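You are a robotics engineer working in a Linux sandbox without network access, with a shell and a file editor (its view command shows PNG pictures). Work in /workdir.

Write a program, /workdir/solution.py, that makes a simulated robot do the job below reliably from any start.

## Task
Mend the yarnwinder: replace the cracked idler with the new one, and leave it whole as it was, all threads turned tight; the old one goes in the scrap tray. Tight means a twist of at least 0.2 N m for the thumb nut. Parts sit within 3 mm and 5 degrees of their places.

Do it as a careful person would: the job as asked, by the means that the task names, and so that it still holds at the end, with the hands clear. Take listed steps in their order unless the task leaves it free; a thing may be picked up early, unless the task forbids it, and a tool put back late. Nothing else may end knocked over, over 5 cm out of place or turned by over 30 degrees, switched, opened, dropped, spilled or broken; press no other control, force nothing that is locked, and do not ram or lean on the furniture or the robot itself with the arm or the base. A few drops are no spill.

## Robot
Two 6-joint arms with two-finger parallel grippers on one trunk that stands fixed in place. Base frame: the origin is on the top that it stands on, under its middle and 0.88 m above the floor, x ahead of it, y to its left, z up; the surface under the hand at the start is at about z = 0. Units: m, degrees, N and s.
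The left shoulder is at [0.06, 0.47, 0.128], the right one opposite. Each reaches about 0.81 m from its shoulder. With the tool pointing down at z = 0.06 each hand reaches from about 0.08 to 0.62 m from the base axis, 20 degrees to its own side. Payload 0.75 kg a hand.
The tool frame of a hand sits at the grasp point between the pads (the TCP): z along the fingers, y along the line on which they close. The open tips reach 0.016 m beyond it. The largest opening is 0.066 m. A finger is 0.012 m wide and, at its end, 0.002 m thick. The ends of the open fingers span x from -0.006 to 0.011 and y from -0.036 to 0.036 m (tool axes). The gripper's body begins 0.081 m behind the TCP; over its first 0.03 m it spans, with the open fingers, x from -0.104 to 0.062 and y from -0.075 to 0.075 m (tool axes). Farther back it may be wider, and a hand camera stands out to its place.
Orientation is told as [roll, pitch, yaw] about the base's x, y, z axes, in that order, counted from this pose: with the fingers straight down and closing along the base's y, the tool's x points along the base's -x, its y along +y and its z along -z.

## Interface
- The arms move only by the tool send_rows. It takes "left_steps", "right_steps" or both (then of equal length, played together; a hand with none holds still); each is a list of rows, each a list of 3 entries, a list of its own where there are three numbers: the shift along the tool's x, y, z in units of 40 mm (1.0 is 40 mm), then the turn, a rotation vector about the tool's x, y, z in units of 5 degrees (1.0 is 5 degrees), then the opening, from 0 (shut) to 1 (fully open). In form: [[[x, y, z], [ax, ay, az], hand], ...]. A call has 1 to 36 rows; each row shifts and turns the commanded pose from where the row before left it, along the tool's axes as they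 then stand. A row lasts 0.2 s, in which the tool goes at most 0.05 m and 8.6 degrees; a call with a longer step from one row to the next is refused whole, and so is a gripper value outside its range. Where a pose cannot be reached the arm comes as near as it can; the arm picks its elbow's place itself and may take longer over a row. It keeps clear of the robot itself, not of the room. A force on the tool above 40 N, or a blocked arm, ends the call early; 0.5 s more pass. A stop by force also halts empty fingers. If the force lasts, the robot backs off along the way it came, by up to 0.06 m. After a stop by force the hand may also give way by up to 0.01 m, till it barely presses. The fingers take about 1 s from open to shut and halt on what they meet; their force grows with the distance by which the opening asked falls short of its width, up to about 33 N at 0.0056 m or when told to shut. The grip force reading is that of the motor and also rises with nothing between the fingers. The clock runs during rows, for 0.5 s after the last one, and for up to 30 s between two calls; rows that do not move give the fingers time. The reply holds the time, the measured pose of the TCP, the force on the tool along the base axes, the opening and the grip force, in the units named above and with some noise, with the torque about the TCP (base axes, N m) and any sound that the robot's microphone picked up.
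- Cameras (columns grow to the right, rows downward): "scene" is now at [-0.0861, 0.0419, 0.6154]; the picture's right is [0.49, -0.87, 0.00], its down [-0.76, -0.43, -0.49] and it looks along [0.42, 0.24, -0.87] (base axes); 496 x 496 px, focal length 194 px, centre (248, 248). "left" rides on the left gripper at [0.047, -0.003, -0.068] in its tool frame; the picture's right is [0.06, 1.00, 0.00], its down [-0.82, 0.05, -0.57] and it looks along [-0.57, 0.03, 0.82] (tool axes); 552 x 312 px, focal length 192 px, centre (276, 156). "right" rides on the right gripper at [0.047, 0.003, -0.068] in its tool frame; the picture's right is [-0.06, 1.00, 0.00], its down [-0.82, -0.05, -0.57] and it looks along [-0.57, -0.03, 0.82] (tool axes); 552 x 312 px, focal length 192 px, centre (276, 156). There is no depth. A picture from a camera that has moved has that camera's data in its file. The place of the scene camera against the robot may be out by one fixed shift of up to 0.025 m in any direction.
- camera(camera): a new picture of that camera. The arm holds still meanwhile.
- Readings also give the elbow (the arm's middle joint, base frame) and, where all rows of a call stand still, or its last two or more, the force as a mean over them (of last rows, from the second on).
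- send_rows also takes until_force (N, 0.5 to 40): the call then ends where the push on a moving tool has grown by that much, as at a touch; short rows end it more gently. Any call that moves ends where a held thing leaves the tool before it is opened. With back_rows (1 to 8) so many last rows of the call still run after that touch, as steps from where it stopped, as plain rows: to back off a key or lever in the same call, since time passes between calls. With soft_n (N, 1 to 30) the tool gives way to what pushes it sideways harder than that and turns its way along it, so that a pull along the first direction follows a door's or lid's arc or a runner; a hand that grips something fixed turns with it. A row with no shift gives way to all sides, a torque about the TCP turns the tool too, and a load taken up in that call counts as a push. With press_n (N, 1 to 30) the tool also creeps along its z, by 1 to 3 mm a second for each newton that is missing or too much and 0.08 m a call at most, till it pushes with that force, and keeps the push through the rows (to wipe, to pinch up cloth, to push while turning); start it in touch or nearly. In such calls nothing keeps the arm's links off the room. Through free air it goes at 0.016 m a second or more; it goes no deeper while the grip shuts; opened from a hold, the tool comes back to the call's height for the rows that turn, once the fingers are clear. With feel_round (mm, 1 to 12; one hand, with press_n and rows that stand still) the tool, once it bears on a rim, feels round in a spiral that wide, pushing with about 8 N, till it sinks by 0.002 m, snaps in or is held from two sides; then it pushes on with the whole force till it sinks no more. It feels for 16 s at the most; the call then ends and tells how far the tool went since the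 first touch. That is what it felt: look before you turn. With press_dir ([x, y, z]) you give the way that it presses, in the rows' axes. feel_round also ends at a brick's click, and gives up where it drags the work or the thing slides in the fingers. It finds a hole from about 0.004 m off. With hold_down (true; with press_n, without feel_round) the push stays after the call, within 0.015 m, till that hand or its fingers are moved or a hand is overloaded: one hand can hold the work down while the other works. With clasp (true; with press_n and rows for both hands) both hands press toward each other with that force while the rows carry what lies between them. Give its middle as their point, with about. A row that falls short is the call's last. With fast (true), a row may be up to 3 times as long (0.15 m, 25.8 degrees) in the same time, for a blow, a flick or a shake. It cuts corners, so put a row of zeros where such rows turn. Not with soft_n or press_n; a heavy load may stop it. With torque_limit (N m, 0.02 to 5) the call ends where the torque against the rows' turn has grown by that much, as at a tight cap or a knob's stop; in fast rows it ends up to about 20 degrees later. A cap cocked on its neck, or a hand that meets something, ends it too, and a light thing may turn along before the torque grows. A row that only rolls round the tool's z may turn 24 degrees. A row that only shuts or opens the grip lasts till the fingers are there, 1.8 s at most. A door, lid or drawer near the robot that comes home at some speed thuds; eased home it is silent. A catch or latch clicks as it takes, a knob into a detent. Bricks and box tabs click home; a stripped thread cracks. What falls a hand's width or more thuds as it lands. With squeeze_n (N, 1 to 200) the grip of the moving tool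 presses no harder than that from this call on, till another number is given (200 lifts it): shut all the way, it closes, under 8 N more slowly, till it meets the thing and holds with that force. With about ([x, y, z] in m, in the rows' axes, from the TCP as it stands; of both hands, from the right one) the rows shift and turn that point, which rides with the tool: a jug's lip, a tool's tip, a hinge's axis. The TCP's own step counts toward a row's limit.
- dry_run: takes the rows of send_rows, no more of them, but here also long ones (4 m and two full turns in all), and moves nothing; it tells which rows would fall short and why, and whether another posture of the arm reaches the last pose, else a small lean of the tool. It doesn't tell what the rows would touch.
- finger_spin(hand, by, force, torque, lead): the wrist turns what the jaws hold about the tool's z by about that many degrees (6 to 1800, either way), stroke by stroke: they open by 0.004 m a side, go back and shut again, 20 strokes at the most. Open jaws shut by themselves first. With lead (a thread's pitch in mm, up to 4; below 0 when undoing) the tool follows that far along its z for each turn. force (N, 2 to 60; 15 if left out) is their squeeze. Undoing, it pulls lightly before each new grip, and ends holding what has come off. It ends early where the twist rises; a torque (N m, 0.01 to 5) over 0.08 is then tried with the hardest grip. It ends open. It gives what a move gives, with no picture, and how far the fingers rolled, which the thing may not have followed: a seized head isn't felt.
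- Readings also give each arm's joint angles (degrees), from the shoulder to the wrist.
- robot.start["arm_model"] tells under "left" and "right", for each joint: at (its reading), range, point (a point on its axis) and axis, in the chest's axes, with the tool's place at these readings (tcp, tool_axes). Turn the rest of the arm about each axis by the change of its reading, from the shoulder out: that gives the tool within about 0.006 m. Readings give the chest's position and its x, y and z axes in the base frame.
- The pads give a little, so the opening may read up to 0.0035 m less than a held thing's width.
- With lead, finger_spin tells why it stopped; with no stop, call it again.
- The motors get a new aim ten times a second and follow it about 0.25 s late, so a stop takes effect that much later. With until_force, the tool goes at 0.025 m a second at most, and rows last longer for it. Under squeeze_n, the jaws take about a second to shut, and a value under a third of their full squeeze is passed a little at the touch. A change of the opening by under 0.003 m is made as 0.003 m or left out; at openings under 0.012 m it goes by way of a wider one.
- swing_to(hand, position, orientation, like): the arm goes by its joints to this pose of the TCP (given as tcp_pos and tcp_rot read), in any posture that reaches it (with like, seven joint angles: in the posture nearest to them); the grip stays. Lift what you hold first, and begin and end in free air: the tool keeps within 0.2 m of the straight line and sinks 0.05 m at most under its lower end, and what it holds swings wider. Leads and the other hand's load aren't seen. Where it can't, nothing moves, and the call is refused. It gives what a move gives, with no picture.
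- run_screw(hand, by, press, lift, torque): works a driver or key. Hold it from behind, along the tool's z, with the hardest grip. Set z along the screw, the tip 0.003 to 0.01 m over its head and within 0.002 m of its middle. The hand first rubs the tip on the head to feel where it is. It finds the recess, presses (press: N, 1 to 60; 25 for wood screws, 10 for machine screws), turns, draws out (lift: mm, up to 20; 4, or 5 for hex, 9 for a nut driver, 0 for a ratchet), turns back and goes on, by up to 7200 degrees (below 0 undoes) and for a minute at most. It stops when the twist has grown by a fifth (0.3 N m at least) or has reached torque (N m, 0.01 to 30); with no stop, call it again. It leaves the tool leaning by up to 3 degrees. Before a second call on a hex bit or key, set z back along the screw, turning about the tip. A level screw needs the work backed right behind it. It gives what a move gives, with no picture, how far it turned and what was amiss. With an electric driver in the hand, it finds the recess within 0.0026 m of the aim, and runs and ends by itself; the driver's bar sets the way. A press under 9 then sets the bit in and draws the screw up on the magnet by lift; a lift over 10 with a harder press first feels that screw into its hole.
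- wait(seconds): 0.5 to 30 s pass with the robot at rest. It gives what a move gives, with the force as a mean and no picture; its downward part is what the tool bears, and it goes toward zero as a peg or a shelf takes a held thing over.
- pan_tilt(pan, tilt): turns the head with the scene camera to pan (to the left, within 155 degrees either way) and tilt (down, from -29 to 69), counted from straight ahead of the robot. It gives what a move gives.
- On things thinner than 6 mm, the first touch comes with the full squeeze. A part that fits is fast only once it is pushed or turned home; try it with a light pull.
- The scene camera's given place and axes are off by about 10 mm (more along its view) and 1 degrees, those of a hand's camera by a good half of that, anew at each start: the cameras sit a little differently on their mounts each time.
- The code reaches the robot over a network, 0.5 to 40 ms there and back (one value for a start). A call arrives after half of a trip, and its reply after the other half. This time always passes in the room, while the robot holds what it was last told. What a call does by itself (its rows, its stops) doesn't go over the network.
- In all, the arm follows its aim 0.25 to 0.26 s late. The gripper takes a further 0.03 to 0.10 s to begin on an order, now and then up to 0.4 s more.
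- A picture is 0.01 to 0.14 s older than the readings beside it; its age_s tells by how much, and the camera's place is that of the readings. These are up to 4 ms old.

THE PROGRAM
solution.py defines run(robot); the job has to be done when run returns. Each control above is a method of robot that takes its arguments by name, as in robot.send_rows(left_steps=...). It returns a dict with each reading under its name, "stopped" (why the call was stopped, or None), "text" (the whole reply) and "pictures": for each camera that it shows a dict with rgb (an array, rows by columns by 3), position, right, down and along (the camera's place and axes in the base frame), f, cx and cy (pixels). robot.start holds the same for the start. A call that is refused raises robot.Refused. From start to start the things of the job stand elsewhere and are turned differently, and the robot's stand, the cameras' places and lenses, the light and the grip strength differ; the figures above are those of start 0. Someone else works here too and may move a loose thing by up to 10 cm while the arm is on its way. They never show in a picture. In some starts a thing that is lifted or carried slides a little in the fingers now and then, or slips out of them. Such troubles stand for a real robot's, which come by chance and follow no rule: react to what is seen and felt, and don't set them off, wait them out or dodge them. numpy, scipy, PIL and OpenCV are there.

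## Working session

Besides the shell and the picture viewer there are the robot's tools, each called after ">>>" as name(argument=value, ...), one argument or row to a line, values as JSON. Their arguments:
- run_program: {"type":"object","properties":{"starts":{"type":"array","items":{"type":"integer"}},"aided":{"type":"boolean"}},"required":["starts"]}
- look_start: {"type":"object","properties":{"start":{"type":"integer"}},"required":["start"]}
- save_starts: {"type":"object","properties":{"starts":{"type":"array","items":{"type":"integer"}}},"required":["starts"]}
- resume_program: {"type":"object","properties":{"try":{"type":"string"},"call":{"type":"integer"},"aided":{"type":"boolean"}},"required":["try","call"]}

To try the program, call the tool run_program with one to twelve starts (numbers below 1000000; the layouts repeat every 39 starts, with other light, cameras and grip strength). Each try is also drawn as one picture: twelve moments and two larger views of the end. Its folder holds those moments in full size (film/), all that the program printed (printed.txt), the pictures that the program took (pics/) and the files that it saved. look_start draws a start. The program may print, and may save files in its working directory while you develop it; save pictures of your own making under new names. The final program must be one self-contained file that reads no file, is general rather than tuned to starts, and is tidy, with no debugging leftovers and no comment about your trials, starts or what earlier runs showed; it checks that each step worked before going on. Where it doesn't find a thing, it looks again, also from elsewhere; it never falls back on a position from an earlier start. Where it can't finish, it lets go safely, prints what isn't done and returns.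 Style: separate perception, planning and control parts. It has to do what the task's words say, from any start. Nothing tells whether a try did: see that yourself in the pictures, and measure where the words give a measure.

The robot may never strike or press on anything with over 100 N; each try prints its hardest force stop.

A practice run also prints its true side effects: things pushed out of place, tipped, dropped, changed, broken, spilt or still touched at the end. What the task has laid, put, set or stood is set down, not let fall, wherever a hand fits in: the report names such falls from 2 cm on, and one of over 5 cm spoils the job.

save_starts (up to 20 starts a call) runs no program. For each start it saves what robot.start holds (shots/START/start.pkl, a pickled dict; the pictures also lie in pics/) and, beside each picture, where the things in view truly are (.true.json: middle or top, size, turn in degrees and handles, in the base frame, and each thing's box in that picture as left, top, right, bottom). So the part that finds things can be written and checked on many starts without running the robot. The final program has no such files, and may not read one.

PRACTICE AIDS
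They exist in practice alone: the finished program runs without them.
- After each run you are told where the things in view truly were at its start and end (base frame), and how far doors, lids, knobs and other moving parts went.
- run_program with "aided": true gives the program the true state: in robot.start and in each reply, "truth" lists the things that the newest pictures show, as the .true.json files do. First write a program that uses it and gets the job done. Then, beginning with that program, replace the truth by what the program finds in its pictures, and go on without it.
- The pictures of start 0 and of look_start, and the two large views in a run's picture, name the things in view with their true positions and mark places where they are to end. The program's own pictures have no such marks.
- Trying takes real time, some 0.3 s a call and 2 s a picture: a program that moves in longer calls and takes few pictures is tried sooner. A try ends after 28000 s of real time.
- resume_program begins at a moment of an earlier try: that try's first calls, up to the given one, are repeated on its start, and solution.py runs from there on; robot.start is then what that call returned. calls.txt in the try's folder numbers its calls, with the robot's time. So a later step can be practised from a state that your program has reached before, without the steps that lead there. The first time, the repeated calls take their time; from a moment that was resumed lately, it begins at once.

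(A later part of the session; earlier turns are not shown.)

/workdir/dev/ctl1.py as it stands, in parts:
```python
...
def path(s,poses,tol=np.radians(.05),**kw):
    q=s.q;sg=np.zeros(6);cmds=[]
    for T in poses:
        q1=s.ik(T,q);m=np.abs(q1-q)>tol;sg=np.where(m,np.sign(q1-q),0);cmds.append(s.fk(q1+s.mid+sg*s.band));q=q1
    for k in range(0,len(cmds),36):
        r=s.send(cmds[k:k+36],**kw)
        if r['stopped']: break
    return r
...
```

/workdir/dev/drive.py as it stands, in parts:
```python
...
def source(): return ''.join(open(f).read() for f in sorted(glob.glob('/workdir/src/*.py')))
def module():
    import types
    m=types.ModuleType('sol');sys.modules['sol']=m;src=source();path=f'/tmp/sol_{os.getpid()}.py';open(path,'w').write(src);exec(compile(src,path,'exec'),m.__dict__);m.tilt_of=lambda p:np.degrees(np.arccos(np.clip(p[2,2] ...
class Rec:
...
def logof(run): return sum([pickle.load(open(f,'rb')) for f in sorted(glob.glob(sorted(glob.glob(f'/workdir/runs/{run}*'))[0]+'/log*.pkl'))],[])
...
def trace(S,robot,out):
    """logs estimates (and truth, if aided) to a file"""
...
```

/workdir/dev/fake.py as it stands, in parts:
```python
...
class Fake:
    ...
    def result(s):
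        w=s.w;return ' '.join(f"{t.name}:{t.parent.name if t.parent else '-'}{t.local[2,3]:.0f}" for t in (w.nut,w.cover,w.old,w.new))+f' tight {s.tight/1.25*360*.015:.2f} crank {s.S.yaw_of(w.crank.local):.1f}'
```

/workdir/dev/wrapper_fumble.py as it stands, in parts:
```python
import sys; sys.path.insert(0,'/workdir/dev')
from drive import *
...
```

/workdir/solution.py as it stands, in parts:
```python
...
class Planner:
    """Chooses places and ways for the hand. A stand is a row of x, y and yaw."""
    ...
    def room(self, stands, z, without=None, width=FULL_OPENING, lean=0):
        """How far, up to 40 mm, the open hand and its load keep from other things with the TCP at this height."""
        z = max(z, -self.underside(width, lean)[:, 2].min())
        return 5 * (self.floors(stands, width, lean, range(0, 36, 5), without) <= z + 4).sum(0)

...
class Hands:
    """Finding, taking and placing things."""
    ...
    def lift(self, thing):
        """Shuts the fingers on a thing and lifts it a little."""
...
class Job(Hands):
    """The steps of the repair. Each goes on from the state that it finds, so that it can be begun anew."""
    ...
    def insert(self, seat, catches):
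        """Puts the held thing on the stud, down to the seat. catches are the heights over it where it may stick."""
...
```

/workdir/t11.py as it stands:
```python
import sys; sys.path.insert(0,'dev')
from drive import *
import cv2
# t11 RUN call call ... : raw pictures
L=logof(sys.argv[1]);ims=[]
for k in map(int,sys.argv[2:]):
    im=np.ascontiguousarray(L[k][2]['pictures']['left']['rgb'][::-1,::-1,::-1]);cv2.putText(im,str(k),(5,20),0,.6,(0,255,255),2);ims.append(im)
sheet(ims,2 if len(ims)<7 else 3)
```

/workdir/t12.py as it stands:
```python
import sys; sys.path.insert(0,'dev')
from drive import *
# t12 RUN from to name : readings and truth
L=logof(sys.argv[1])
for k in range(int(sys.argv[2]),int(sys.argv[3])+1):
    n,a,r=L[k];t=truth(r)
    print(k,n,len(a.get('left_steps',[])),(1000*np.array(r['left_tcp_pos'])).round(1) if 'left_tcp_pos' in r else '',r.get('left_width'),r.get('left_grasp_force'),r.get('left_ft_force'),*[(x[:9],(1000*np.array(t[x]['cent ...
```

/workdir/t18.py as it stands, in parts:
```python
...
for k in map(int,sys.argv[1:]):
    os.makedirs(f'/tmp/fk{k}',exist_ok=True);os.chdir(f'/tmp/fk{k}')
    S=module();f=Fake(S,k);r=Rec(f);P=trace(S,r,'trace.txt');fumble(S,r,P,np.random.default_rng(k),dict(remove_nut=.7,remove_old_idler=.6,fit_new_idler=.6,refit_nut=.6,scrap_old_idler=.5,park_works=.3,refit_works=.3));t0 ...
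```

```bash
cd /workdir; cat /tmp/f1.txt /tmp/f2.txt | grep -v "tight at\|is mended" | sed 's/nut:base55 cover:base0 old idler:tray4 new idler:base27/ok/' | tr '\n' ';' | cut -c1-2500; echo; for k in $(seq 117 155); do echo "$k: $(grep 'face new\|STEP park' /tmp/fk$k/trace.txt | cut -d' ' -f2- | cut -c1-60| sed 's/STEP park.*/PARK/; s/ *face new idler//' | awk 'NR==1||$0~/PARK/||1' | awk '{if($0~/PARK/){print;n=0}else{n++; if(n%2==0)print}}' | tr '\n' ';')"; done
```

```text
117 ok tight 0.36 crank 0.0 461 74 57;[11] Beginning anew, because the base is not where it was.;118 ok tight 0.35 crank 0.0 471 79 51;119 ok tight 0.37 crank 0.0 478 75 69;[11] Beginning anew, because the base is not where it was.;120 ok tight 0.35 crank 0.0 487 80 56;121 ok tight 0.33 crank 0.0 475 75 58;[11] Beginning anew, because the base is not where it was.;122 ok tight 0.34 crank 0.0 481 79 58;123 ok tight 0.36 crank 0.0 474 75 57;[11] Beginning anew, because the base is not where it was.;124 ok tight 0.36 crank 0.0 487 80 59;125 ok tight 0.36 crank 0.0 464 74 42;126 ok tight 0.36 crank 0.0 463 74 43;127 ok tight 0.36 crank 0.0 463 74 52;128 ok tight 0.34 crank 0.0 466 75 49;129 ok tight 0.36 crank 0.0 479 75 52;130 ok tight 0.34 crank 0.0 454 74 55;131 ok tight 0.36 crank 0.0 476 75 62;132 ok tight 0.35 crank 0.0 475 75 64;133 ok tight 0.37 crank 0.0 456 74 56;134 ok tight 0.36 crank 0.0 474 75 48;135 ok tight 0.36 crank 0.0 464 74 45;136 ok tight 0.34 crank 0.0 477 73 57;137 ok tight 0.35 crank 0.0 491 74 54;138 ok tight 0.36 crank 0.0 476 75 54;139 ok tight 0.36 crank 0.0 478 75 56;140 ok tight 0.36 crank 0.0 476 75 60;141 ok tight 0.36 crank 0.0 461 74 57;142 ok tight 0.36 crank 0.0 495 81 70;[11] Beginning anew, because the base is not where it was.;143 ok tight 0.36 crank 0.0 476 79 64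;144 ok tight 0.36 crank 0.0 464 74 57;145 ok tight 0.35 crank 0.0 462 74 43;146 ok tight 0.34 crank 0.0 480 75 47;147 ok tight 0.36 crank 0.0 462 74 50;148 ok tight 0.35 crank 0.0 463 74 52;149 ok tight 0.36 crank 0.0 474 75 54;150 ok tight 0.36 crank 0.0 495 81 54;151 ok tight 0.36 crank 0.0 463 74 62;152 ok tight 0.35 crank 0.0 467 75 63;153 ok tight 0.37 crank 0.0 477 75 60;154 ok tight 0.36 crank 0.0 461 74 49;155 ok tight 0.37 crank 0.0 475 75 51;

117: PARK; -62.0 0.0 40.0 at [226. 290.  -0.];
118: PARK; 9.0 0.0 25.0 at [246. 333.  -0.];
119: PARK; 20.0 0.0 25.0 at [226. 229.   0.];
120: PARK; -14.0 0.0 40.0 at [231. 376.  -0.];
121: PARK; -144.0 0.0 40.0 at [227. 335.  -0.];
122: PARK; -152.0 0.0 30.0 at [214. 305.  -0.];
123: PARK; 23.0 0.0 35.0 at [236. 337.  -0.];
124: PARK; -151.0 0.0 40.0 at [210. 313.  -0.];
125: PARK; 44.0 0.0 25.0 at [214. 310.  -0.];
126: PARK; -7.0 0.0 40.0 at [238. 336.  -0.];
127: PARK; -8.0 0.0 30.0 at [198. 286.  -0.];
128: PARK; -21.0 0.0 40.0 at [215. 277.   0.];
129: PARK; -27.0 0.0 30.0 at [247. 300.   0.];
130: PARK; 25.0 0.0 40.0 at [214. 286.  -0.];
131: PARK; -1.0 0.0 40.0 at [220. 303.   0.];
132: PARK; 49.0 0.0 20.0 at [205. 258.  -0.];
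133: PARK; 4.0 0.0 35.0 at [211. 339.  -0.];
134: PARK; -123.0 0.0 15.0 at [221. 290.  -0.];
135: PARK; 20.0 0.0 30.0 at [204. 267.   0.];
136: PARK; -66.0 0.0 40.0 at [212. 286.  -0.];
137: PARK; 4.0 0.0 40.0 at [214. 336.  -0.];
138: PARK; -1.0 0.0 40.0 at [218. 374.  -0.];
139: PARK; 25.0 0.0 25.0 at [219. 278.  -0.];
140: PARK; 28.0 0.0 20.0 at [238. 278.  -0.];
141: PARK; -151.0 0.0 25.0 at [209. 314.  -0.];
142:  -16.0 0.0 30.0 at [237. 365.   0.];PARK; -68.0 0.0 35.0 at [295. 155.  -0.];
143: PARK; 5.0 0.0 40.0 at [225. 330.  -0.];
144: PARK; -10.0 0.0 40.0 at [208. 345.  -0.];
145: PARK; 0.0 0.0 25.0 at [237. 295.   0.];
146: PARK; 19.0 0.0 40.0 at [206. 258.  -0.];
147: PARK; 10.0 0.0 15.0 at [262. 329.  -0.];
148: PARK; -147.0 0.0 15.0 at [264. 285.   0.];
149: PARK; -71.0 0.0 40.0 at [213. 337.  -0.];
150:  -47.0 22.0 35.0 at [154. 370.  -0.];PARK; -149.0 0.0 40.0 at [114. 274.  -0.];
151: PARK; 12.0 0.0 30.0 at [224. 286.  -0.];
152: PARK; 26.0 0.0 40.0 at [218. 288.   0.];
153: PARK; -157.0 0.0 35.0 at [247. 227.  -0.];
154: PARK; -17.0 0.0 40.0 at [226. 294.   0.];
155: PARK; -51.0 0.0 40.0 at [198. 301.   0.];
```

```bash
cd /workdir; cat > dev/wrapper_lean.py <<'EOF'
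import sys; sys.path.insert(0,'/workdir/dev')
from drive import *
S=module()
def patch(S):
    # practice only: never move the new idler beforehand, and take nut and old idler leaning back once
    def make_new_idler_handy(self): pass
    S.Job.make_new_idler_handy=make_new_idler_handy
    done=set();room=S.Planner.room;lift=S.Hands.lift
    def r(self,stands,z,without=None,width=66,lean=0):
        x=room(self,stands,z,without,width,lean)
        return x*0-10 if without is not None and without.name in('nut','old idler') and without.name not in done and lean>=0 else x
    def l(self,t):
        loose=t.parent is None;lift(self,t)
        if loose: done.add(t.name)
    S.Planner.room=r;S.Hands.lift=l
@wrap
def run(robot):
    open('src.py','w').write(source());patch(S);trace(S,robot,'trace.txt');S.run(robot)
EOF
cat > t27.py <<'EOF'
import sys; sys.path.insert(0,'dev')
from fake import *
import wrapper_lean as W
k=int(sys.argv[1]);os.makedirs(f'/tmp/fk{k}',exist_ok=True);os.chdir(f'/tmp/fk{k}')
S=W.S;f=Fake(S,k);r=Rec(f);W.patch(S);trace(S,r,'trace.txt');S.run(r);print(k,f.result())
EOF
OMP_NUM_THREADS=1 python3 t27.py 140; grep face /tmp/fk140/trace.txt; cp dev/wrapper_lean.py solution.py
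```

```text
[471] The nut is tight at a reading of 0.46 N m.
[520] The yarnwinder is mended.
140 nut:base55 cover:base0 old idler:tray4 new idler:base27 tight 0.34 crank 0.0
[191]   face new idler 28.0 0.0 20.0 at [237. 279.  -0.]
[195]   face new idler 28.0 0.0 20.0 at [238. 278.  -0.]
[257]   face nut -69.0 -22.0 40.0 at [326. 109.  -0.]
[260]   face nut -69.0 -22.0 40.0 at [326. 108.  -0.]
[278]   face nut -68.0 0.0 40.0 at [340.  95.   0.]
[280]   face nut -68.0 0.0 40.0 at [340.  95.   0.]
[471]   face old idler -79.0 -22.0 40.0 at [311. 184.   0.]
[474]   face old idler -79.0 -22.0 40.0 at [311. 183.  -0.]
[492]   face old idler -95.0 0.0 40.0 at [310. 170.  -0.]
[495]   face old idler -95.0 0.0 40.0 at [310. 170.  -0.]
```

>>> run_program(
  starts=[374,368,207,371],
  aided=true,
)

```text
start 374: the program ran to its end; ended at 1071 s after 658 calls; force stops 1, the hardest at 40 N; side effects: none; picture: runs/047_start374/film.png
truly, at the start (base frame, m): yarnwinder base middle [0.165, 0.068, 0.059], turned -80.0 degrees; new idler middle [0.23, 0.27, 0.008], turned -74.0 degrees; wheel cover middle [0.162, 0.084, 0.051], turned -80.0 degrees; thumb nut middle [0.163, 0.078, 0.062], turned -80.0 degrees; winder crank middle [0.15, 0.155, 0.087], turned -80.0 degrees; winding cone middle [0.172, 0.033, 0.099], turned -80.0 degrees; scrap tray top [0.354, 0.28, 0.004], turned 9.0 degrees; bag sealer plug middle [0.393, -0.62, 0.085], turned -90.0 degrees; kitchen scale middle [0.3, -0.42, 0.009], turned -90.0 degrees; kitchen scale tare button middle [0.214, -0.475, 0.019], slid to -0.0 (shut 0.0, open 0.002); stapler arm middle [0.25, 0.449, 0.041], turned to -0.0 degrees (shut 0.0, open 9.0); scrap tray middle [0.354, 0.28, 0.014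], turned 9.0 degrees; stapler middle [0.25, 0.45, 0.016], turned -90.0 degrees; paste pot middle [0.51, 0.35, 0.015], turned -90.0 degrees; weaving frame base middle [0.559, -0.498, 0.053], turned -98.0 degrees; mount board card middle [0.45, 0.47, 0.002], turned -90.0 degrees
truly, at the end (base frame, m): yarnwinder base middle [0.165, 0.068, 0.059], turned -80.0 degrees; wheel cover middle [0.163, 0.084, 0.05], turned -79.0 degrees; thumb nut middle [0.164, 0.078, 0.062], turned -106.0 degrees; winder crank middle [0.15, 0.155, 0.087], turned -80.0 degrees; winding cone middle [0.172, 0.033, 0.099], turned -78.0 degrees; cracked idler middle [0.359, 0.278, 0.012], turned -22.0 degrees; scrap tray top [0.36, 0.278, 0.004], turned 8.0 degrees; bag sealer plug middle [0.393, -0.62, 0.085], turned -90.0 degrees; scrap tray middle [0.36, 0.278, 0.014], turned 8.0 degrees; kitchen scale middle [0.3, -0.42, 0.009], turned -90.0 degrees; kitchen scale tare button middle [0.214, -0.475, 0.019], slid to -0.0 (shut 0.0, open 0.002); stapler arm middle [0.25, 0.449, 0.041], turned to -0.0 degrees (shut 0.0, open 9.0); stapler middle [0.25, 0.45, 0.016], turned -90.0 degrees; weaving frame base middle [0.559, -0.498, 0.053], turned -98.0 degrees; yarnwinder leaflet middle [0.53, 0.095, 0.133], turned -90.0 degrees; rolled tape measure middle [0.39, -0.2, 0.009], turned 90.0 degrees
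truly, parts that move: kitchen scale tare button slides from 0 (shut) to 2 (open) mm: -0 at the start, -0 to -0 on the way, -0 at the end; stapler arm turns from 0 (shut) to 9 (open) degrees: -0 at the start, -0 to -0 on the way, -0 at the end
[208] Beginning anew, because the arm was stopped: stopped in row 4 (left hand): the force on the tool passed its limit at 40 N (the readings are from after the stop); the commanded pose is now the measured one.
[357] Beginning anew, because the cover does not go on.
[606] The nut is tight at a reading of 0.54 N m.
[657] The yarnwinder is mended.

start 368: the program ran to its end; ended at 907 s after 547 calls; force stops 0; side effects: none; picture: runs/047_start368/film.png
truly, at the start (base frame, m): yarnwinder base middle [0.269, 0.11, 0.059], turned -79.0 degrees; new idler middle [0.225, 0.294, 0.008], turned -56.0 degrees; wheel cover middle [0.266, 0.125, 0.051], turned -79.0 degrees; thumb nut middle [0.267, 0.12, 0.062], turned -79.0 degrees; winder crank middle [0.252, 0.197, 0.087], turned -79.0 degrees; winding cone middle [0.277, 0.074, 0.099], turned -79.0 degrees; scrap tray top [0.323, 0.354, 0.004], turned -96.0 degrees; bag sealer plug middle [0.393, -0.57, 0.085], turned -90.0 degrees; kitchen scale tare button middle [0.214, -0.425, 0.019], slid to -0.0 (shut 0.0, open 0.002); kitchen scale middle [0.3, -0.37, 0.009], turned -90.0 degrees; scrap tray middle [0.323, 0.354, 0.014], turned -96.0 degrees; stapler arm middle [0.25, 0.499, 0.041], turned to -0.0 degrees (shut 0.0, open 9.0); stapler middle [0.25, 0.5, 0.016], turned -90.0 degrees; bag sealer cord middle [0.256, -0.704, 0.007]; weaving frame base middle [0.544, -0.409, 0.053], turned -91.0 degrees; yarnwinder leaflet middle [0.53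, 0.145, 0.133], turned -90.0 degrees
truly, at the end (base frame, m): yarnwinder base middle [0.269, 0.11, 0.059], turned -79.0 degrees; drive wheel middle [0.257, 0.174, 0.043], turned -79.0 degrees; new idler middle [0.268, 0.12, 0.035], turned 17.0 degrees; wheel cover middle [0.267, 0.125, 0.05], turned -79.0 degrees; thumb nut middle [0.267, 0.12, 0.062], turned 99.0 degrees; winder crank middle [0.252, 0.196, 0.087], turned -79.0 degrees; winding cone middle [0.276, 0.074, 0.099], turned -73.0 degrees; cracked idler middle [0.324, 0.355, 0.012], turned -5.0 degrees; scrap tray top [0.324, 0.353, 0.004], turned -96.0 degrees; scrap tray middle [0.324, 0.353, 0.014], turned -96.0 degrees; bag sealer plug middle [0.393, -0.57, 0.085], turned -90.0 degrees; yarnwinder leaflet middle [0.53, 0.145, 0.133], turned -90.0 degrees; kitchen scale tare button middle [0.214, -0.425, 0.019], slid to -0.0 (shut 0.0, open 0.002); stapler arm middle [0.25, 0.499, 0.041], turned to -0.0 degrees (shut 0.0, open 9.0); kitchen scale middle [0.3, -0.37, 0.009], turned -90.0 degrees; stapler middle [0.25, 0.5, 0.016], turned -90.0 degrees
truly, parts that move: kitchen scale tare button slides from 0 (shut) to 2 (open) mm: -0 at the start, -0 to -0 on the way, -0 at the end; stapler arm turns from 0 (shut) to 9 (open) degrees: -0 at the start, -0 to -0 on the way, -0 at the end
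[496] The nut is tight at a reading of 0.54 N m.
[546] The yarnwinder is mended.

start 207: the program ran to its end; ended at 433 s after 173 calls; force stops 0; side effects: none; picture: runs/047_start207/film.png
truly, at the start (base frame, m): yarnwinder base middle [0.171, 0.091, 0.059], turned -111.0 degrees; new idler middle [0.243, 0.298, 0.008], turned -80.0 degrees; wheel cover middle [0.177, 0.106, 0.051], turned -111.0 degrees; thumb nut middle [0.174, 0.101, 0.062], turned -111.0 degrees; winder crank middle [0.203, 0.173, 0.087], turned -111.0 degrees; winding cone middle [0.158, 0.057, 0.099], turned -111.0 degrees; scrap tray top [0.351, 0.269, 0.004], turned -166.0 degrees; bag sealer plug middle [0.393, -0.57, 0.085], turned -90.0 degrees; stapler arm middle [0.25, 0.499, 0.041], turned to -0.0 degrees (shut 0.0, open 9.0); stapler middle [0.25, 0.5, 0.016], turned -90.0 degrees; mount board card middle [0.45, 0.52, 0.002], turned -90.0 degrees; kitchen scale tare button middle [0.214, -0.425, 0.019], slid to -0.0 (shut 0.0, open 0.002); kitchen scale middle [0.3, -0.37, 0.009], turned -90.0 degrees; paste pot middle [0.51, 0.4, 0.015], turned -90.0 degrees; scrap tray middle [0.351, 0.269, 0.014], turned -166.0 degrees; ink pad middle [0.3, 0.71, 0.008], turned -90.0 degrees
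truly, at the end (base frame, m): yarnwinder base middle [0.171, 0.091, 0.059], turned -111.0 degrees; drive wheel middle [0.324, 0.153, 0.027], turned -137.0 degrees; spindle wheel middle [0.254, 0.08, 0.026], turned -135.0 degrees; new idler middle [0.243, 0.298, 0.008], turned -80.0 degrees; wheel cover middle [0.295, 0.113, 0.027], turned -134.0 degrees; thumb nut middle [0.303, 0.028, 0.007], turned 138.0 degrees; winder crank middle [0.37, 0.136, 0.02], turned -137.0 degrees; winding cone middle [0.294, 0.042, 0.03], turned -135.0 degrees; cracked idler middle [0.175, 0.1, 0.035], turned -86.0 degrees; scrap tray top [0.351, 0.269, 0.004], turned -166.0 degrees; stapler arm middle [0.25, 0.499, 0.041], turned to -0.0 degrees (shut 0.0, open 9.0); stapler middle [0.25, 0.5, 0.016], turned -90.0 degrees; scrap tray middle [0.351, 0.269, 0.014], turned -166.0 degrees; bag sealer plug middle [0.393, -0.57, 0.085], turned -90.0 degrees; kitchen scale tare button middle [0.214, -0.425, 0.019], slid to -0.0 (shut 0.0, open 0.002); kitchen scale middle [0.3, -0.37, 0.009], turned -90.0 degrees
truly, parts that move: stapler arm turns from 0 (shut) to 9 (open) degrees: -0 at the start, -0 to -0 on the way, -0 at the end; kitchen scale tare button slides from 0 (shut) to 2 (open) mm: -0 at the start, -0 to -0 on the way, -0 at the end
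[153] Beginning anew, because the cover slipped out of the fingers.
[172] Stopped, because the cover was not found. Not done: park works, remove old idler, fit new idler, refit works, set crank, refit nut, scrap old idler, set crank

start 371: the program ran to its end; ended at 896 s after 588 calls; force stops 0; side effects: none; picture: runs/047_start371/film.png
truly, at the start (base frame, m): yarnwinder base middle [0.314, 0.104, 0.059], turned -104.0 degrees; drive wheel middle [0.33, 0.167, 0.043], turned -104.0 degrees; new idler middle [0.212, 0.335, 0.008], turned -79.0 degrees; wheel cover middle [0.318, 0.119, 0.051], turned -104.0 degrees; thumb nut middle [0.316, 0.114, 0.062], turned -104.0 degrees; winder crank middle [0.335, 0.189, 0.087], turned -104.0 degrees; winding cone middle [0.305, 0.069, 0.099], turned -104.0 degrees; cracked idler middle [0.316, 0.114, 0.035], turned -104.0 degrees; scrap tray top [0.349, 0.303, 0.004], turned -81.0 degrees; stapler arm middle [0.25, 0.499, 0.041], turned to -0.0 degrees (shut 0.0, open 9.0); bag sealer plug middle [0.393, -0.57, 0.085], turned -90.0 degrees; stapler middle [0.25, 0.5, 0.016], turned -90.0 degrees; scrap tray middle [0.349, 0.303, 0.014], turned -81.0 degrees; paste pot middle [0.51, 0.4, 0.015], turned -90.0 degrees; mount board card middle [0.45, 0.52, 0.002], turned -90.0 degrees; kitchen scale tare button middle [0.214, -0.425, 0.019], slid to -0.0 (shut 0.0, open 0.002)
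truly, at the end (base frame, m): yarnwinder base middle [0.314, 0.103, 0.059], turned -104.0 degrees; wheel cover middle [0.318, 0.119, 0.05], turned -104.0 degrees; thumb nut middle [0.317, 0.113, 0.062], turned 147.0 degrees; winder crank middle [0.336, 0.19, 0.087], turned -104.0 degrees; winding cone middle [0.305, 0.068, 0.099], turned -101.0 degrees; cracked idler middle [0.351, 0.303, 0.012], turned 10.0 degrees; scrap tray top [0.351, 0.301, 0.004], turned -81.0 degrees; scrap tray middle [0.351, 0.301, 0.014], turned -81.0 degrees; yarnwinder leaflet middle [0.53, 0.145, 0.133], turned -90.0 degrees; bag sealer plug middle [0.393, -0.57, 0.085], turned -90.0 degrees; paste pot middle [0.51, 0.4, 0.015], turned -90.0 degrees; kitchen scale tare button middle [0.214, -0.425, 0.019], slid to -0.0 (shut 0.0, open 0.002); kitchen scale middle [0.3, -0.37, 0.009], turned -90.0 degrees; stapler arm middle [0.25, 0.499, 0.041], turned to -0.0 degrees (shut 0.0, open 9.0); stapler middle [0.25, 0.5, 0.016], turned -90.0 degrees; mount board card middle [0.45, 0.52, 0.002], turned -90.0 degrees
truly, parts that move: stapler arm turns from 0 (shut) to 9 (open) degrees: -0 at the start, -0 to -0 on the way, -0 at the end; kitchen scale tare button slides from 0 (shut) to 2 (open) mm: -0 at the start, -0 to -0 on the way, -0 at the end
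[531] The nut is tight at a reading of 0.47 N m.
[587] The yarnwinder is mended.
```

```bash
cd /workdir; sed -n '/STEP park_works/,$p' runs/047_start207/trace.txt | cut -c1-300 | sed -n '7,22p'; python3 t12.py 047_start207 147 155 "wheel cover" | cut -c1-200; python3 - <<'EOF'
import sys; sys.path.insert(0,'/workdir/dev')
from drive import *
L=logof('047_start207')
for k in (151,152,153): print(k,L[k][2]['text'][:420].replace('\n',' '))
EOF
python3 t11.py 047_start207 150 157 160 163
```

```text
[147]   look base OK bas140/142 cov121/124 cra20/20 con30/36 old0/0 han148/153 ag [0.67] d [0.2 0.1 0.1 0.1] tcp [-12.4  -0.4  61.8  -0.2   0.3] crank 0.1
[147]   settle [-0.1 -0.4 -0.4 -0.1 -0.3  0.1] droop [ 0.  -0.8 -0.6  0.   0.1  0. ]
[150]   push miss [-0.7  1.   0.1] held z 10.8
[151]   load cover cov111/111 cra21/21 con32/39 [ 12.2  -0.3 -61.9   0.    0.5] w 53.2
[151]   look base OK bas80/89 old0/0 han148/153 ag [0.66] d [-0.1 -0.   0.1  0. ] tcp [-11.7   0.8  72.5  -0.1   0.4]
[151]   route to [ 386.   190.1  270.  -145.6    0.5] z 83 147 147 147 206 rows 7 23
[153] PRINT Beginning anew, because the cover slipped out of the fingers. yarbas[171,91,59]y-111t0 newidl[243,298,8]y-80t0 whecov[295,113,27]y-134t90 thunut[303,28,7]y138t0 wincra[370,136,20]y-137t92 wincon[294,42,30]y-135t86 scrtra[351,269,14]y-166t0
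[155]   push miss [-0.2  1.  -5.7] held z 
[155]   route to [ 301.5  177.8  160.  -126.1    0. ] z 186 160 rows 4 3
[158]   look cover NO cov47/100 cra0/50 con3/44 han152/160 ag [] d [0. 0. 0. 0.] tcp [-58.3  -0.4 164.3  -0.3   0.6] crank 0.1
[158]   look cover NO cov14/56 cra11/56 con3/43 han149/157 ag [] d [0. 0. 0. 0.] tcp [-64.6 -54.3 164.3   2.7   0.6] crank 0.1
[158]   look cover NO cov8/55 cra7/59 con3/44 han150/158 ag [] d [0. 0. 0. 0.] tcp [-65.6 -53.2 164.3   2.8   0.6] crank 0.1
[158]   look cover NO cov13/114 cra3/43 con1/44 han151/159 ag [] d [0. 0. 0. 0.] tcp [144.7  26.1 164.3 164.8   0.6] crank 0.1
[158]   route to [241.3 173.6 240.  -58.6   0. ] z 175 240 240 240 240 rows 7 20
[161]   look cover NO cov20/103 cra0/55 con4/36 han150/154 ag [] d [0. 0. 0. 0.] tcp [-19.7 -46.  242.7  67.5   0.7] crank 0.1
[161]   look cover NO cov5/55 cra2/25 con6/47 han151/156 ag [] d [0. 0. 0. 0.] tcp [  5.1 -90.1 242.7  79.5   0.7] crank 0.1
147 camera 0  None None None ('wheel cov', [177.0, 106.0, 51.0], -111.0)
148 send_rows 1 [180.9 111.1  60.4] 0.066 0.0 [-0.4, 0.7, -2.3] ('wheel cov', [177.0, 106.0, 51.0], -111.0)
149 send_rows 4 [180.9 111.   60.6] 0.0532 32.3 [-0.8, 0.1, -0.2] ('wheel cov', [176.0, 106.0, 51.0], -111.0)
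150 send_rows 4 [181.7 110.   71.5] 0.0532 32.5 [0.7, 0.4, -15.3] ('wheel cov', [177.0, 105.0, 62.0], -111.0)
151 camera 0  None None None ('wheel cov', [177.0, 105.0, 62.0], -111.0)
152 send_rows 7 [183.5 107.2 149. ] 0.0532 32.6 [0.1, -3.3, -13.0] ('wheel cov', [178.0, 102.0, 139.0], -111.0)
153 send_rows 23 [275.8 144.5 154. ] 0.0 21.4 [0.0, 0.8, -0.9] ('wheel cov', [295.0, 113.0, 27.0], -134.0)
154 send_rows 4 [275.8 144.5 154. ] 0.066 0.1 [-0.3, 0.0, -0.8] ('wheel cov', [295.0, 113.0, 27.0], -134.0)
155 send_rows 4 [276.6 143.8 184.3] 0.066 0.0 [0.1, -1.7, -8.9] ('wheel cov', [295.0, 113.0, 27.0], -134.0)
151 taken
152 clock: 334.3 left_tcp_pos: [0.1835, 0.1072, 0.149] left_tcp_rot: [1.7, 0.6, -111.1] left_ft_force: [0.1, -3.3, -13.0] left_torque: [-0.25, -0.22, -0.01] left_width: 0.0532 left_grasp_force: 32.6 left_joint angles: [72.1, 5.8, 0.0, 98.0, -1.8, 75.5, -38.6] left_elbow: [0.0881, 0.385, 0.4199] right_tcp_pos: [0.3002, -0.4703, 0.3256] right_tcp_rot: [0.0, 0.3, -0.2] right_ft_force: [0.3, -0.6, 0.7] right_torque: [-0.02, 
153 clock: 336.9 left_tcp_pos: [0.2758, 0.1445, 0.154] left_tcp_rot: [1.8, 1.0, -125.5] left_ft_force: [0.0, 0.8, -0.9] left_torque: [-0.12, -0.2, 0.02] left_width: 0.0 left_grasp_force: 21.4 left_joint angles: [57.3, 6.5, 0.0, 96.2, -1.7, 76.1, -67.9] left_elbow: [0.1101, 0.3922, 0.419] right_tcp_pos: [0.3002, -0.4703, 0.3256] right_tcp_rot: [0.0, 0.3, -0.2] right_ft_force: [0.3, 0.7, 0.1] right_torque: [0.0, 0.02, -0.0Traceback (most recent call last):
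  File "/workdir/t11.py", line 7, in <module>
    im=np.ascontiguousarray(L[k][2]['pictures']['left']['rgb'][::-1,::-1,::-1]);cv2.putText(im,str(k),(5,20),0,.6,(0,255,255),2);ims.append(im)
                            ~~~~~~~~~~~~~~~~~~~^^^^^^^^
KeyError: 'left'
```

```bash
cd /workdir; sed -n '/STEP fit_new/,/STEP set_crank/p' runs/047_start374/trace.txt | cut -c1-210 | grep -v "route\|settle" | head -150
```

```text
[191] STEP fit_new_idler clock None real 2047 yarbas[165,68,59]y-80t0 newidl[230,270,8]y-74t0 whecov[347,281,49]y-151t0 thunut[299,82,7]y177t0 wincra[409,317,88]y-150t0 wincon[301,256,100]y-150t1 craidl[375,54,
[191]   face new idler 8.0 0.0 -10.0 at [217. 272.  -0.]
[195]   look new idler OK new106/106 han131/164 ag [0.75] d [-0.3  0.1 -0.6 -0. ] tcp [  1.1   0.7 119.7  -0.2   0.2]
[195]   face new idler 8.0 0.0 -10.0 at [217. 271.  -0.]
[198]   look new idler OK new161/161 han152/162 ag [0.77] d [ 0.2 -0.4 -0.6 -0. ] tcp [ 0.7  0.2 45.6 -0.2  0.2]
[201]   look new idler OK new177/181 han154/157 ag [0.75] d [ 0.2 -2.6  0.1  0.4] tcp [ 8.4 -5.5 31.3  0.3  3.1]
[208] PRINT Beginning anew, because the arm was stopped: stopped in row 4 (left hand): the force on the tool passed its limit at 40 N (the readings are from after the stop); the commanded pose is now the measur
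[210]   push miss [2.8 1.9 1.6] held z 
[210]   face new idler -22.0 0.0 -10.0 at [218. 268.  -0.]
[213]   look new idler NO new11/108 han152/161 ag [] d [0. 0. 0. 0.] tcp [ -0.5   0.1 114.5   0.4   1.1]
[213]   look new idler OK new101/101 han149/155 ag [0.73] d [ 0.2 -0.1  0.1  0. ] tcp [ -5.1  25.9 114.4 -21.6   1.1]
[213]   face new idler -159.0 22.0 5.0 at [222. 243.   0.]
[218]   look new idler OK new134/134 han163/163 ag [0.57] d [-0.9  0.8 -0.2 -0. ] tcp [ 8.7 -3.3 41.1 -0.2 21.9]
[222]   look new idler OK new165/165 han162/163 ag [0.51] d [ 0.1  0.2  0.5 -0.1] tcp [ 6.2 -0.7 17.   0.1 22.1]
[227]   push miss [-0.4  1.1 -1.1] held z 11.8
[228]   load new idler new141/144 [  0.2  -0.  -20.2  -0.1  22.3] w 48.0
[232]   load new idler new161/161 [  0.3  -0.  -20.2  -0.1  22.4] w 48.0
[234]   push miss [ 2.7  0.3 -3.6] held z 1.5
[237]   push miss [-1.8  0.5  4.3] held z 
[238]   look new idler OK new149/149 han161/161 ag [0.78] d [-1.   0.8  1.6  0. ] tcp [ 7.6  0.4 39.6  0.  23.4]
[238]   face new idler 40.0 0.0 30.0 at [279.   6.   0.]
[240]   look new idler OK new109/109 han148/161 ag [0.76] d [ 0.9 -0.3  0.  -0. ] tcp [  0.4   0.6 117.6  -0.1   0.4]
[240]   face new idler 40.0 0.0 30.0 at [279.   6.   0.]
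[243]   look new idler OK new165/165 han156/161 ag [0.77] d [-0.3 -0.1 -0.6 -0. ] tcp [ 1.9 -0.7 43.9 -0.1  0.2]
[246]   look new idler OK new200/202 han158/163 ag [0.74] d [ 0.1 -0.2  0.3 -0. ] tcp [ 1.8 -0.  18.5  0.1  0.5]
[249]   push miss [-0.5  0.9  2.2] held z 8.8
[250]   load new idler new176/179 [ -1.5  -0.1 -18.3   0.1   1.1] w 48.0
[253]   load new idler new172/177 [ -1.5  -0.  -18.3   0.1   1.3] w 48.0
[253]   look base OK bas108/111 han158/163 ag [0.67] d [ 1.6 -0.2  0.5  0.2] tcp [  1.5  -0.2 125.3  -0.2   1.2]
[255]   load new idler new168/176 [ -1.5  -0.1 -18.3   0.1   1.4] w 48.0
[255]   look base OK bas120/122 han158/163 ag [0.71] d [-0.2 -0.2 -0.4 -0.1] tcp [  1.4  -0.6 115.8   0.    1.2]
[257]   load new idler new171/179 [ -1.5  -0.1 -18.3   0.1   1.5] w 48.0
[257]   look base OK bas152/169 han158/163 ag [0.67] d [-0.4  0.1 -0.3 -0.1] tcp [ 1.5  0.3 93.4 -0.2  1.7]
[263]   push miss [ 0.3 -0.2 -0.9] held z 61.4
[264]   push miss [ 0.5 -0.2  1.1] held z 46.9
[265]   push miss [ 0.6  0.1 -2.7] held z 27.7
[268]   look base OK bas268/281 new171/187 han162/163 ag [0.71] d [-0.1 -0.2  0.6 -0. ] tcp [ 1.5 -0.2 45.6 -0.2  1.5]
[268] STEP refit_works clock None real 2551 yarbas[165,68,59]y-80t0 newidl[164,79,35]y5t0 whecov[351,280,49]y-157t0 thunut[299,82,7]y177t0 wincra[415,311,88]y-150t0 wincon[303,259,100]y-156t0 craidl[375,54,8]y8
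[271]   look cover OK cov74/77 cra13/15 con38/48 han148/163 ag [0.83] d [-1.8  2.2 -0.2 -6.1] tcp [ -7.7  -4.7 160.2   5.8   0.8] crank -0.1
[275]   look cover OK cov106/108 cra21/22 con31/43 han155/164 ag [0.8] d [ 0.2 -0.5 -0.4 -0.2] tcp [-11.3   0.3  86.4  -0.1   0.6] crank -0.1
[280]   look cover OK cov122/126 cra24/24 con21/30 han146/158 ag [0.76] d [-0.2 -0.1 -0.4 -0. ] tcp [-11.   -0.3  60.4  -0.2   0.5] crank -0.1
[287]   push miss [ 2.   3.1 -2.3] held z 10.1
[288]   load cover cov124/126 cra23/23 con26/34 [ 11.   -0.1 -61.2   0.5   0.4] w 53.2
[292]   load cover cov113/128 cra23/23 con18/36 [ 10.8  -0.1 -61.2   0.4   0.4] w 53.2
[292]   look base OK bas29/49 new80/80 han146/158 ag [0.58] d [ 0.7 -0.4  0.7 -0.3] tcp [-10.6 101.5 122.1   0.1   0.8]
[295]   roll 35.0 twist 0.09 lag -1.07 w 53.2
[296]   load cover cov129/129 cra23/23 con24/35 [ 10.9  -0.  -61.1   0.5   0.3] w 53.2
[296]   look base OK bas61/70 new0/0 han146/158 ag [0.6] d [ 0.3  0.1 -0.3  0.5] tcp [-10.2   1.3  89.7 -35.2   1. ]
[298]   load cover cov129/129 cra23/23 con23/37 [ 10.8  -0.1 -61.2   0.5   0.4] w 53.2
[298]   look base OK bas71/83 new0/0 han146/158 ag [0.66] d [ 0.1  0.2 -0.3  0.4] tcp [-10.9   0.6  89.2  33.3   0.9]
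[299]   roll 0.0 twist 0.0 lag -0.62 w 53.2
[304]   push miss [-1.3  0.2 -2.4] held z 17.0
[305]   push miss [-1.2  0.2 -3.7] held z 12.8
[306]   push miss [-1.2  0.3 -4. ] held z 13.1
[307]   push miss [-1.4 -0.6 -3.2] held z 12.3
[308]   push miss [-1.1 -0.5 -5.4] held z 7.5
[309]   push miss [-1.1 -0.3 -5.7] held z 7.9
[310]   push miss [-1.1  0.7 -5.7] held z 7.8
[311]   push miss [-1.   0.3 -5.5] held z 7.7
[314]   roll 35.0 twist 0.07 lag -0.85 w 53.2
[315]   load cover cov85/127 cra3/23 con12/35 [ 11.2   0.1 -60.7   1.3   0.2] w 53.2
[315]   look base OK bas68/75 new0/0 han146/158 ag [0.58] d [ 0.  -0.2  0.  -0.1] tcp [-11.5   0.8  88.1 -34.8   0.6]
[317]   load cover cov85/130 cra3/23 con7/37 [ 11.4   0.2 -60.6   1.4   0.3] w 53.2
[317]   look base OK bas76/88 new0/0 han146/158 ag [0.66] d [-0.2  0.4 -0.1  0.1] tcp [-11.8  -0.6  87.   34.1   0.4]
[318]   roll 0.0 twist 0.02 lag -0.59 w 53.2
[321]   push miss [-0.1  0.3 -1.3] held z 15.9
[322]   push miss [-0.9  0.3 -5.6] held z 14.7
[323]   push miss [-1.3  0.6 -5.6] held z 14.8
[324]   push miss [-1.   0.5 -5.6] held z 14.7
[325]   push miss [-0.7  0.1 -5.4] held z 14.6
[328]   roll 35.0 twist 0.01 lag -0.28 w 53.2
[329]   load cover cov121/130 cra19/20 con15/34 [ 11.8  -0.6 -60.3   0.3   2. ] w 53.2
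[329]   look base OK bas75/83 new0/0 han146/158 ag [0.59] d [ 0.2 -0.5 -0.2 -0.3] tcp [-11.9   0.7  87.8 -36.    0.5]
[331]   load cover cov122/130 cra20/20 con10/34 [ 11.9  -0.7 -60.3   0.3   2.1] w 53.2
[331]   look base OK bas76/88 new0/0 han146/158 ag [0.66] d [-0.1  0.3 -0.1  0.4] tcp [-12.2  -0.2  86.5  33.3   0.6]
[332]   roll 0.0 twist 0.05 lag -0.54 w 53.2
[335]   push miss [ 0.5  0.2 -1.1] held z 15.7
[336]   push miss [ 0.3  0.1 -3.4] held z 12.5
[337]   push miss [-0.3  0.1 -6.7] held z 8.9
[338]   push miss [-0.2  0.8 -6.5] held z 8.7
[339]   push miss [-0.2  0.8 -6.5] held z 8.6
[340]   push miss [-0.2  0.2 -6.5] held z 8.6
[343]   roll 35.0 twist 0.04 lag -0.86 w 53.2
[344]   load cover cov79/127 cra2/20 con11/36 [ 12.4  -0.4 -59.7   1.3   2.3] w 53.2
[344]   look base OK bas67/80 new0/0 han146/158 ag [0.61] d [ 0.2 -0.1  0.2 -0.3] tcp [-11.4   0.1  86.9 -34.6   2.4]
[346]   load cover cov87/128 cra2/20 con17/34 [ 12.8  -0.3 -59.1   1.2   2.7] w 53.2
[346]   look base OK bas82/92 new0/0 han146/158 ag [0.67] d [-0.1  0.2  0.   0.2] tcp [-12.    0.1  86.1  34.5   2.6]
[347]   roll 0.0 twist 0.08 lag -0.79 w 53.2
[353]   push miss [ 0.1 -0.3 -1.2] held z 15.7
[354]   push miss [-0.8 -0.5 -5.8] held z 14.8
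[355]   push miss [-0.7 -0.3 -5.4] held z 14.5
[356]   push miss [-0.8  0.2 -4.9] held z 14.0
[357]   push miss [-0.6 -0.2 -4.4] held z 13.5
[357] PRINT Beginning anew, because the cover does not go on. yarbas[165,68,59]y-80t0 newidl[164,79,35]y4t0 whecov[163,82,63]y-81t1 thunut[299,82,7]y177t0 wincra[148,152,98]y-70t2 wincon[171,34,115]y-82t4 craid
[358]   push miss [ 0.4 -0.1  2.1] held z 41.4
[361]   load cover cov95/130 cra19/19 con17/35 [ 13.1  -0.8 -59.6   0.2   3.5] w 53.2
[361]   look base OK bas40/41 new30/30 han146/158 ag [0.73] d [ 1.5  0.2  0.1 -0.4] tcp [ -13.2 -100.8  284.3   -0.9    2.8]
[365]   roll 35.0 twist 0.07 lag -0.79 w 53.2
[366]   load cover cov123/129 cra19/19 con23/34 [ 13.3  -0.9 -59.5   0.2   3.6] w 53.2
[366]   look base OK bas71/81 new0/0 han146/158 ag [0.58] d [-1.3 -0.6  0.   0.1] tcp [ -9.5   0.3  86.9 -34.8   3.8]
[368]   load cover cov125/130 cra19/19 con13/33 [ 13.3  -0.9 -59.5   0.2   3.6] w 53.2
[368]   look base OK bas78/90 new0/0 han146/158 ag [0.68] d [ 0.   0.4 -0.2  0.4] tcp [-9.7 -0.4 85.6 33.8  3.7]
[369]   roll 0.0 twist 0.1 lag -0.75 w 53.2
[372]   push miss [-0.3  0.  -1.5] held z 16.0
[373]   push miss [-0.6  0.2 -3.7] held z 12.7
[374]   push miss [-0.5 -0.2 -3.9] held z 12.9
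[375]   push miss [-0.9 -0.5 -1.6] held z 10.6
[376]   push miss [-0.3 -0.5 -5.8] held z 7.8
[377]   push miss [ 0.5 -0.8 -5.6] held z 7.6
[378]   push miss [ 0.3 -0.5  0.1] held z 1.9
[379]   push miss [ 0.3  0.  -2.7] held z 0.7
[382]   look base OK bas144/144 cov127/131 cra13/20 con22/33 new0/0 han160/161 ag [0.73] d [ 0.1 -1.   1.  -0.2] tcp [-10.8   0.4  60.9   0.2   4.1] crank -0.1
[382] STEP set_crank clock None real 4080 yarbas[165,68,59]y-80t0 newidl[164,79,35]y4t0 whecov[163,83,51]y-79t0 thunut[299,82,7]y177t0 wincra[145,153,87]y-66t0 wincon[172,33,99]y-78t0 craidl[375,54,8]y8t0 scrtr
```

```bash
cd /workdir; ls; wc -l src/*.py; ls runs | tail -5; cat dev/wrapper.py
```

```text
dev
mont.py
pics
plot.py
runs
shots
solution.py
src
start0
t1.py
t10.py
t11.py
t12.py
t13.py
t14.py
t15.py
t16.py
t17.py
t18.py
t19.py
t2.py
t20.py
t21.py
t22.py
t23.py
t24.py
t25.py
t26.py
t27.py
t3.py
t4.py
t5.py
t6.py
t7.py
t8.py
t9.py
v
  146 src/a_geometry.py
  178 src/b_models.py
  130 src/c_pictures.py
  233 src/d_world.py
  183 src/e_lookout.py
  185 src/f_planner.py
  115 src/g_arm.py
  422 src/h_job.py
 1592 total
046_start376
047_start207
047_start368
047_start371
047_start374
import sys; sys.path.insert(0,'/workdir/dev')
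from drive import *
S=module()
@wrap
def run(robot):
    open('src.py','w').write(source());trace(S,robot,'trace.txt');S.run(robot)
```

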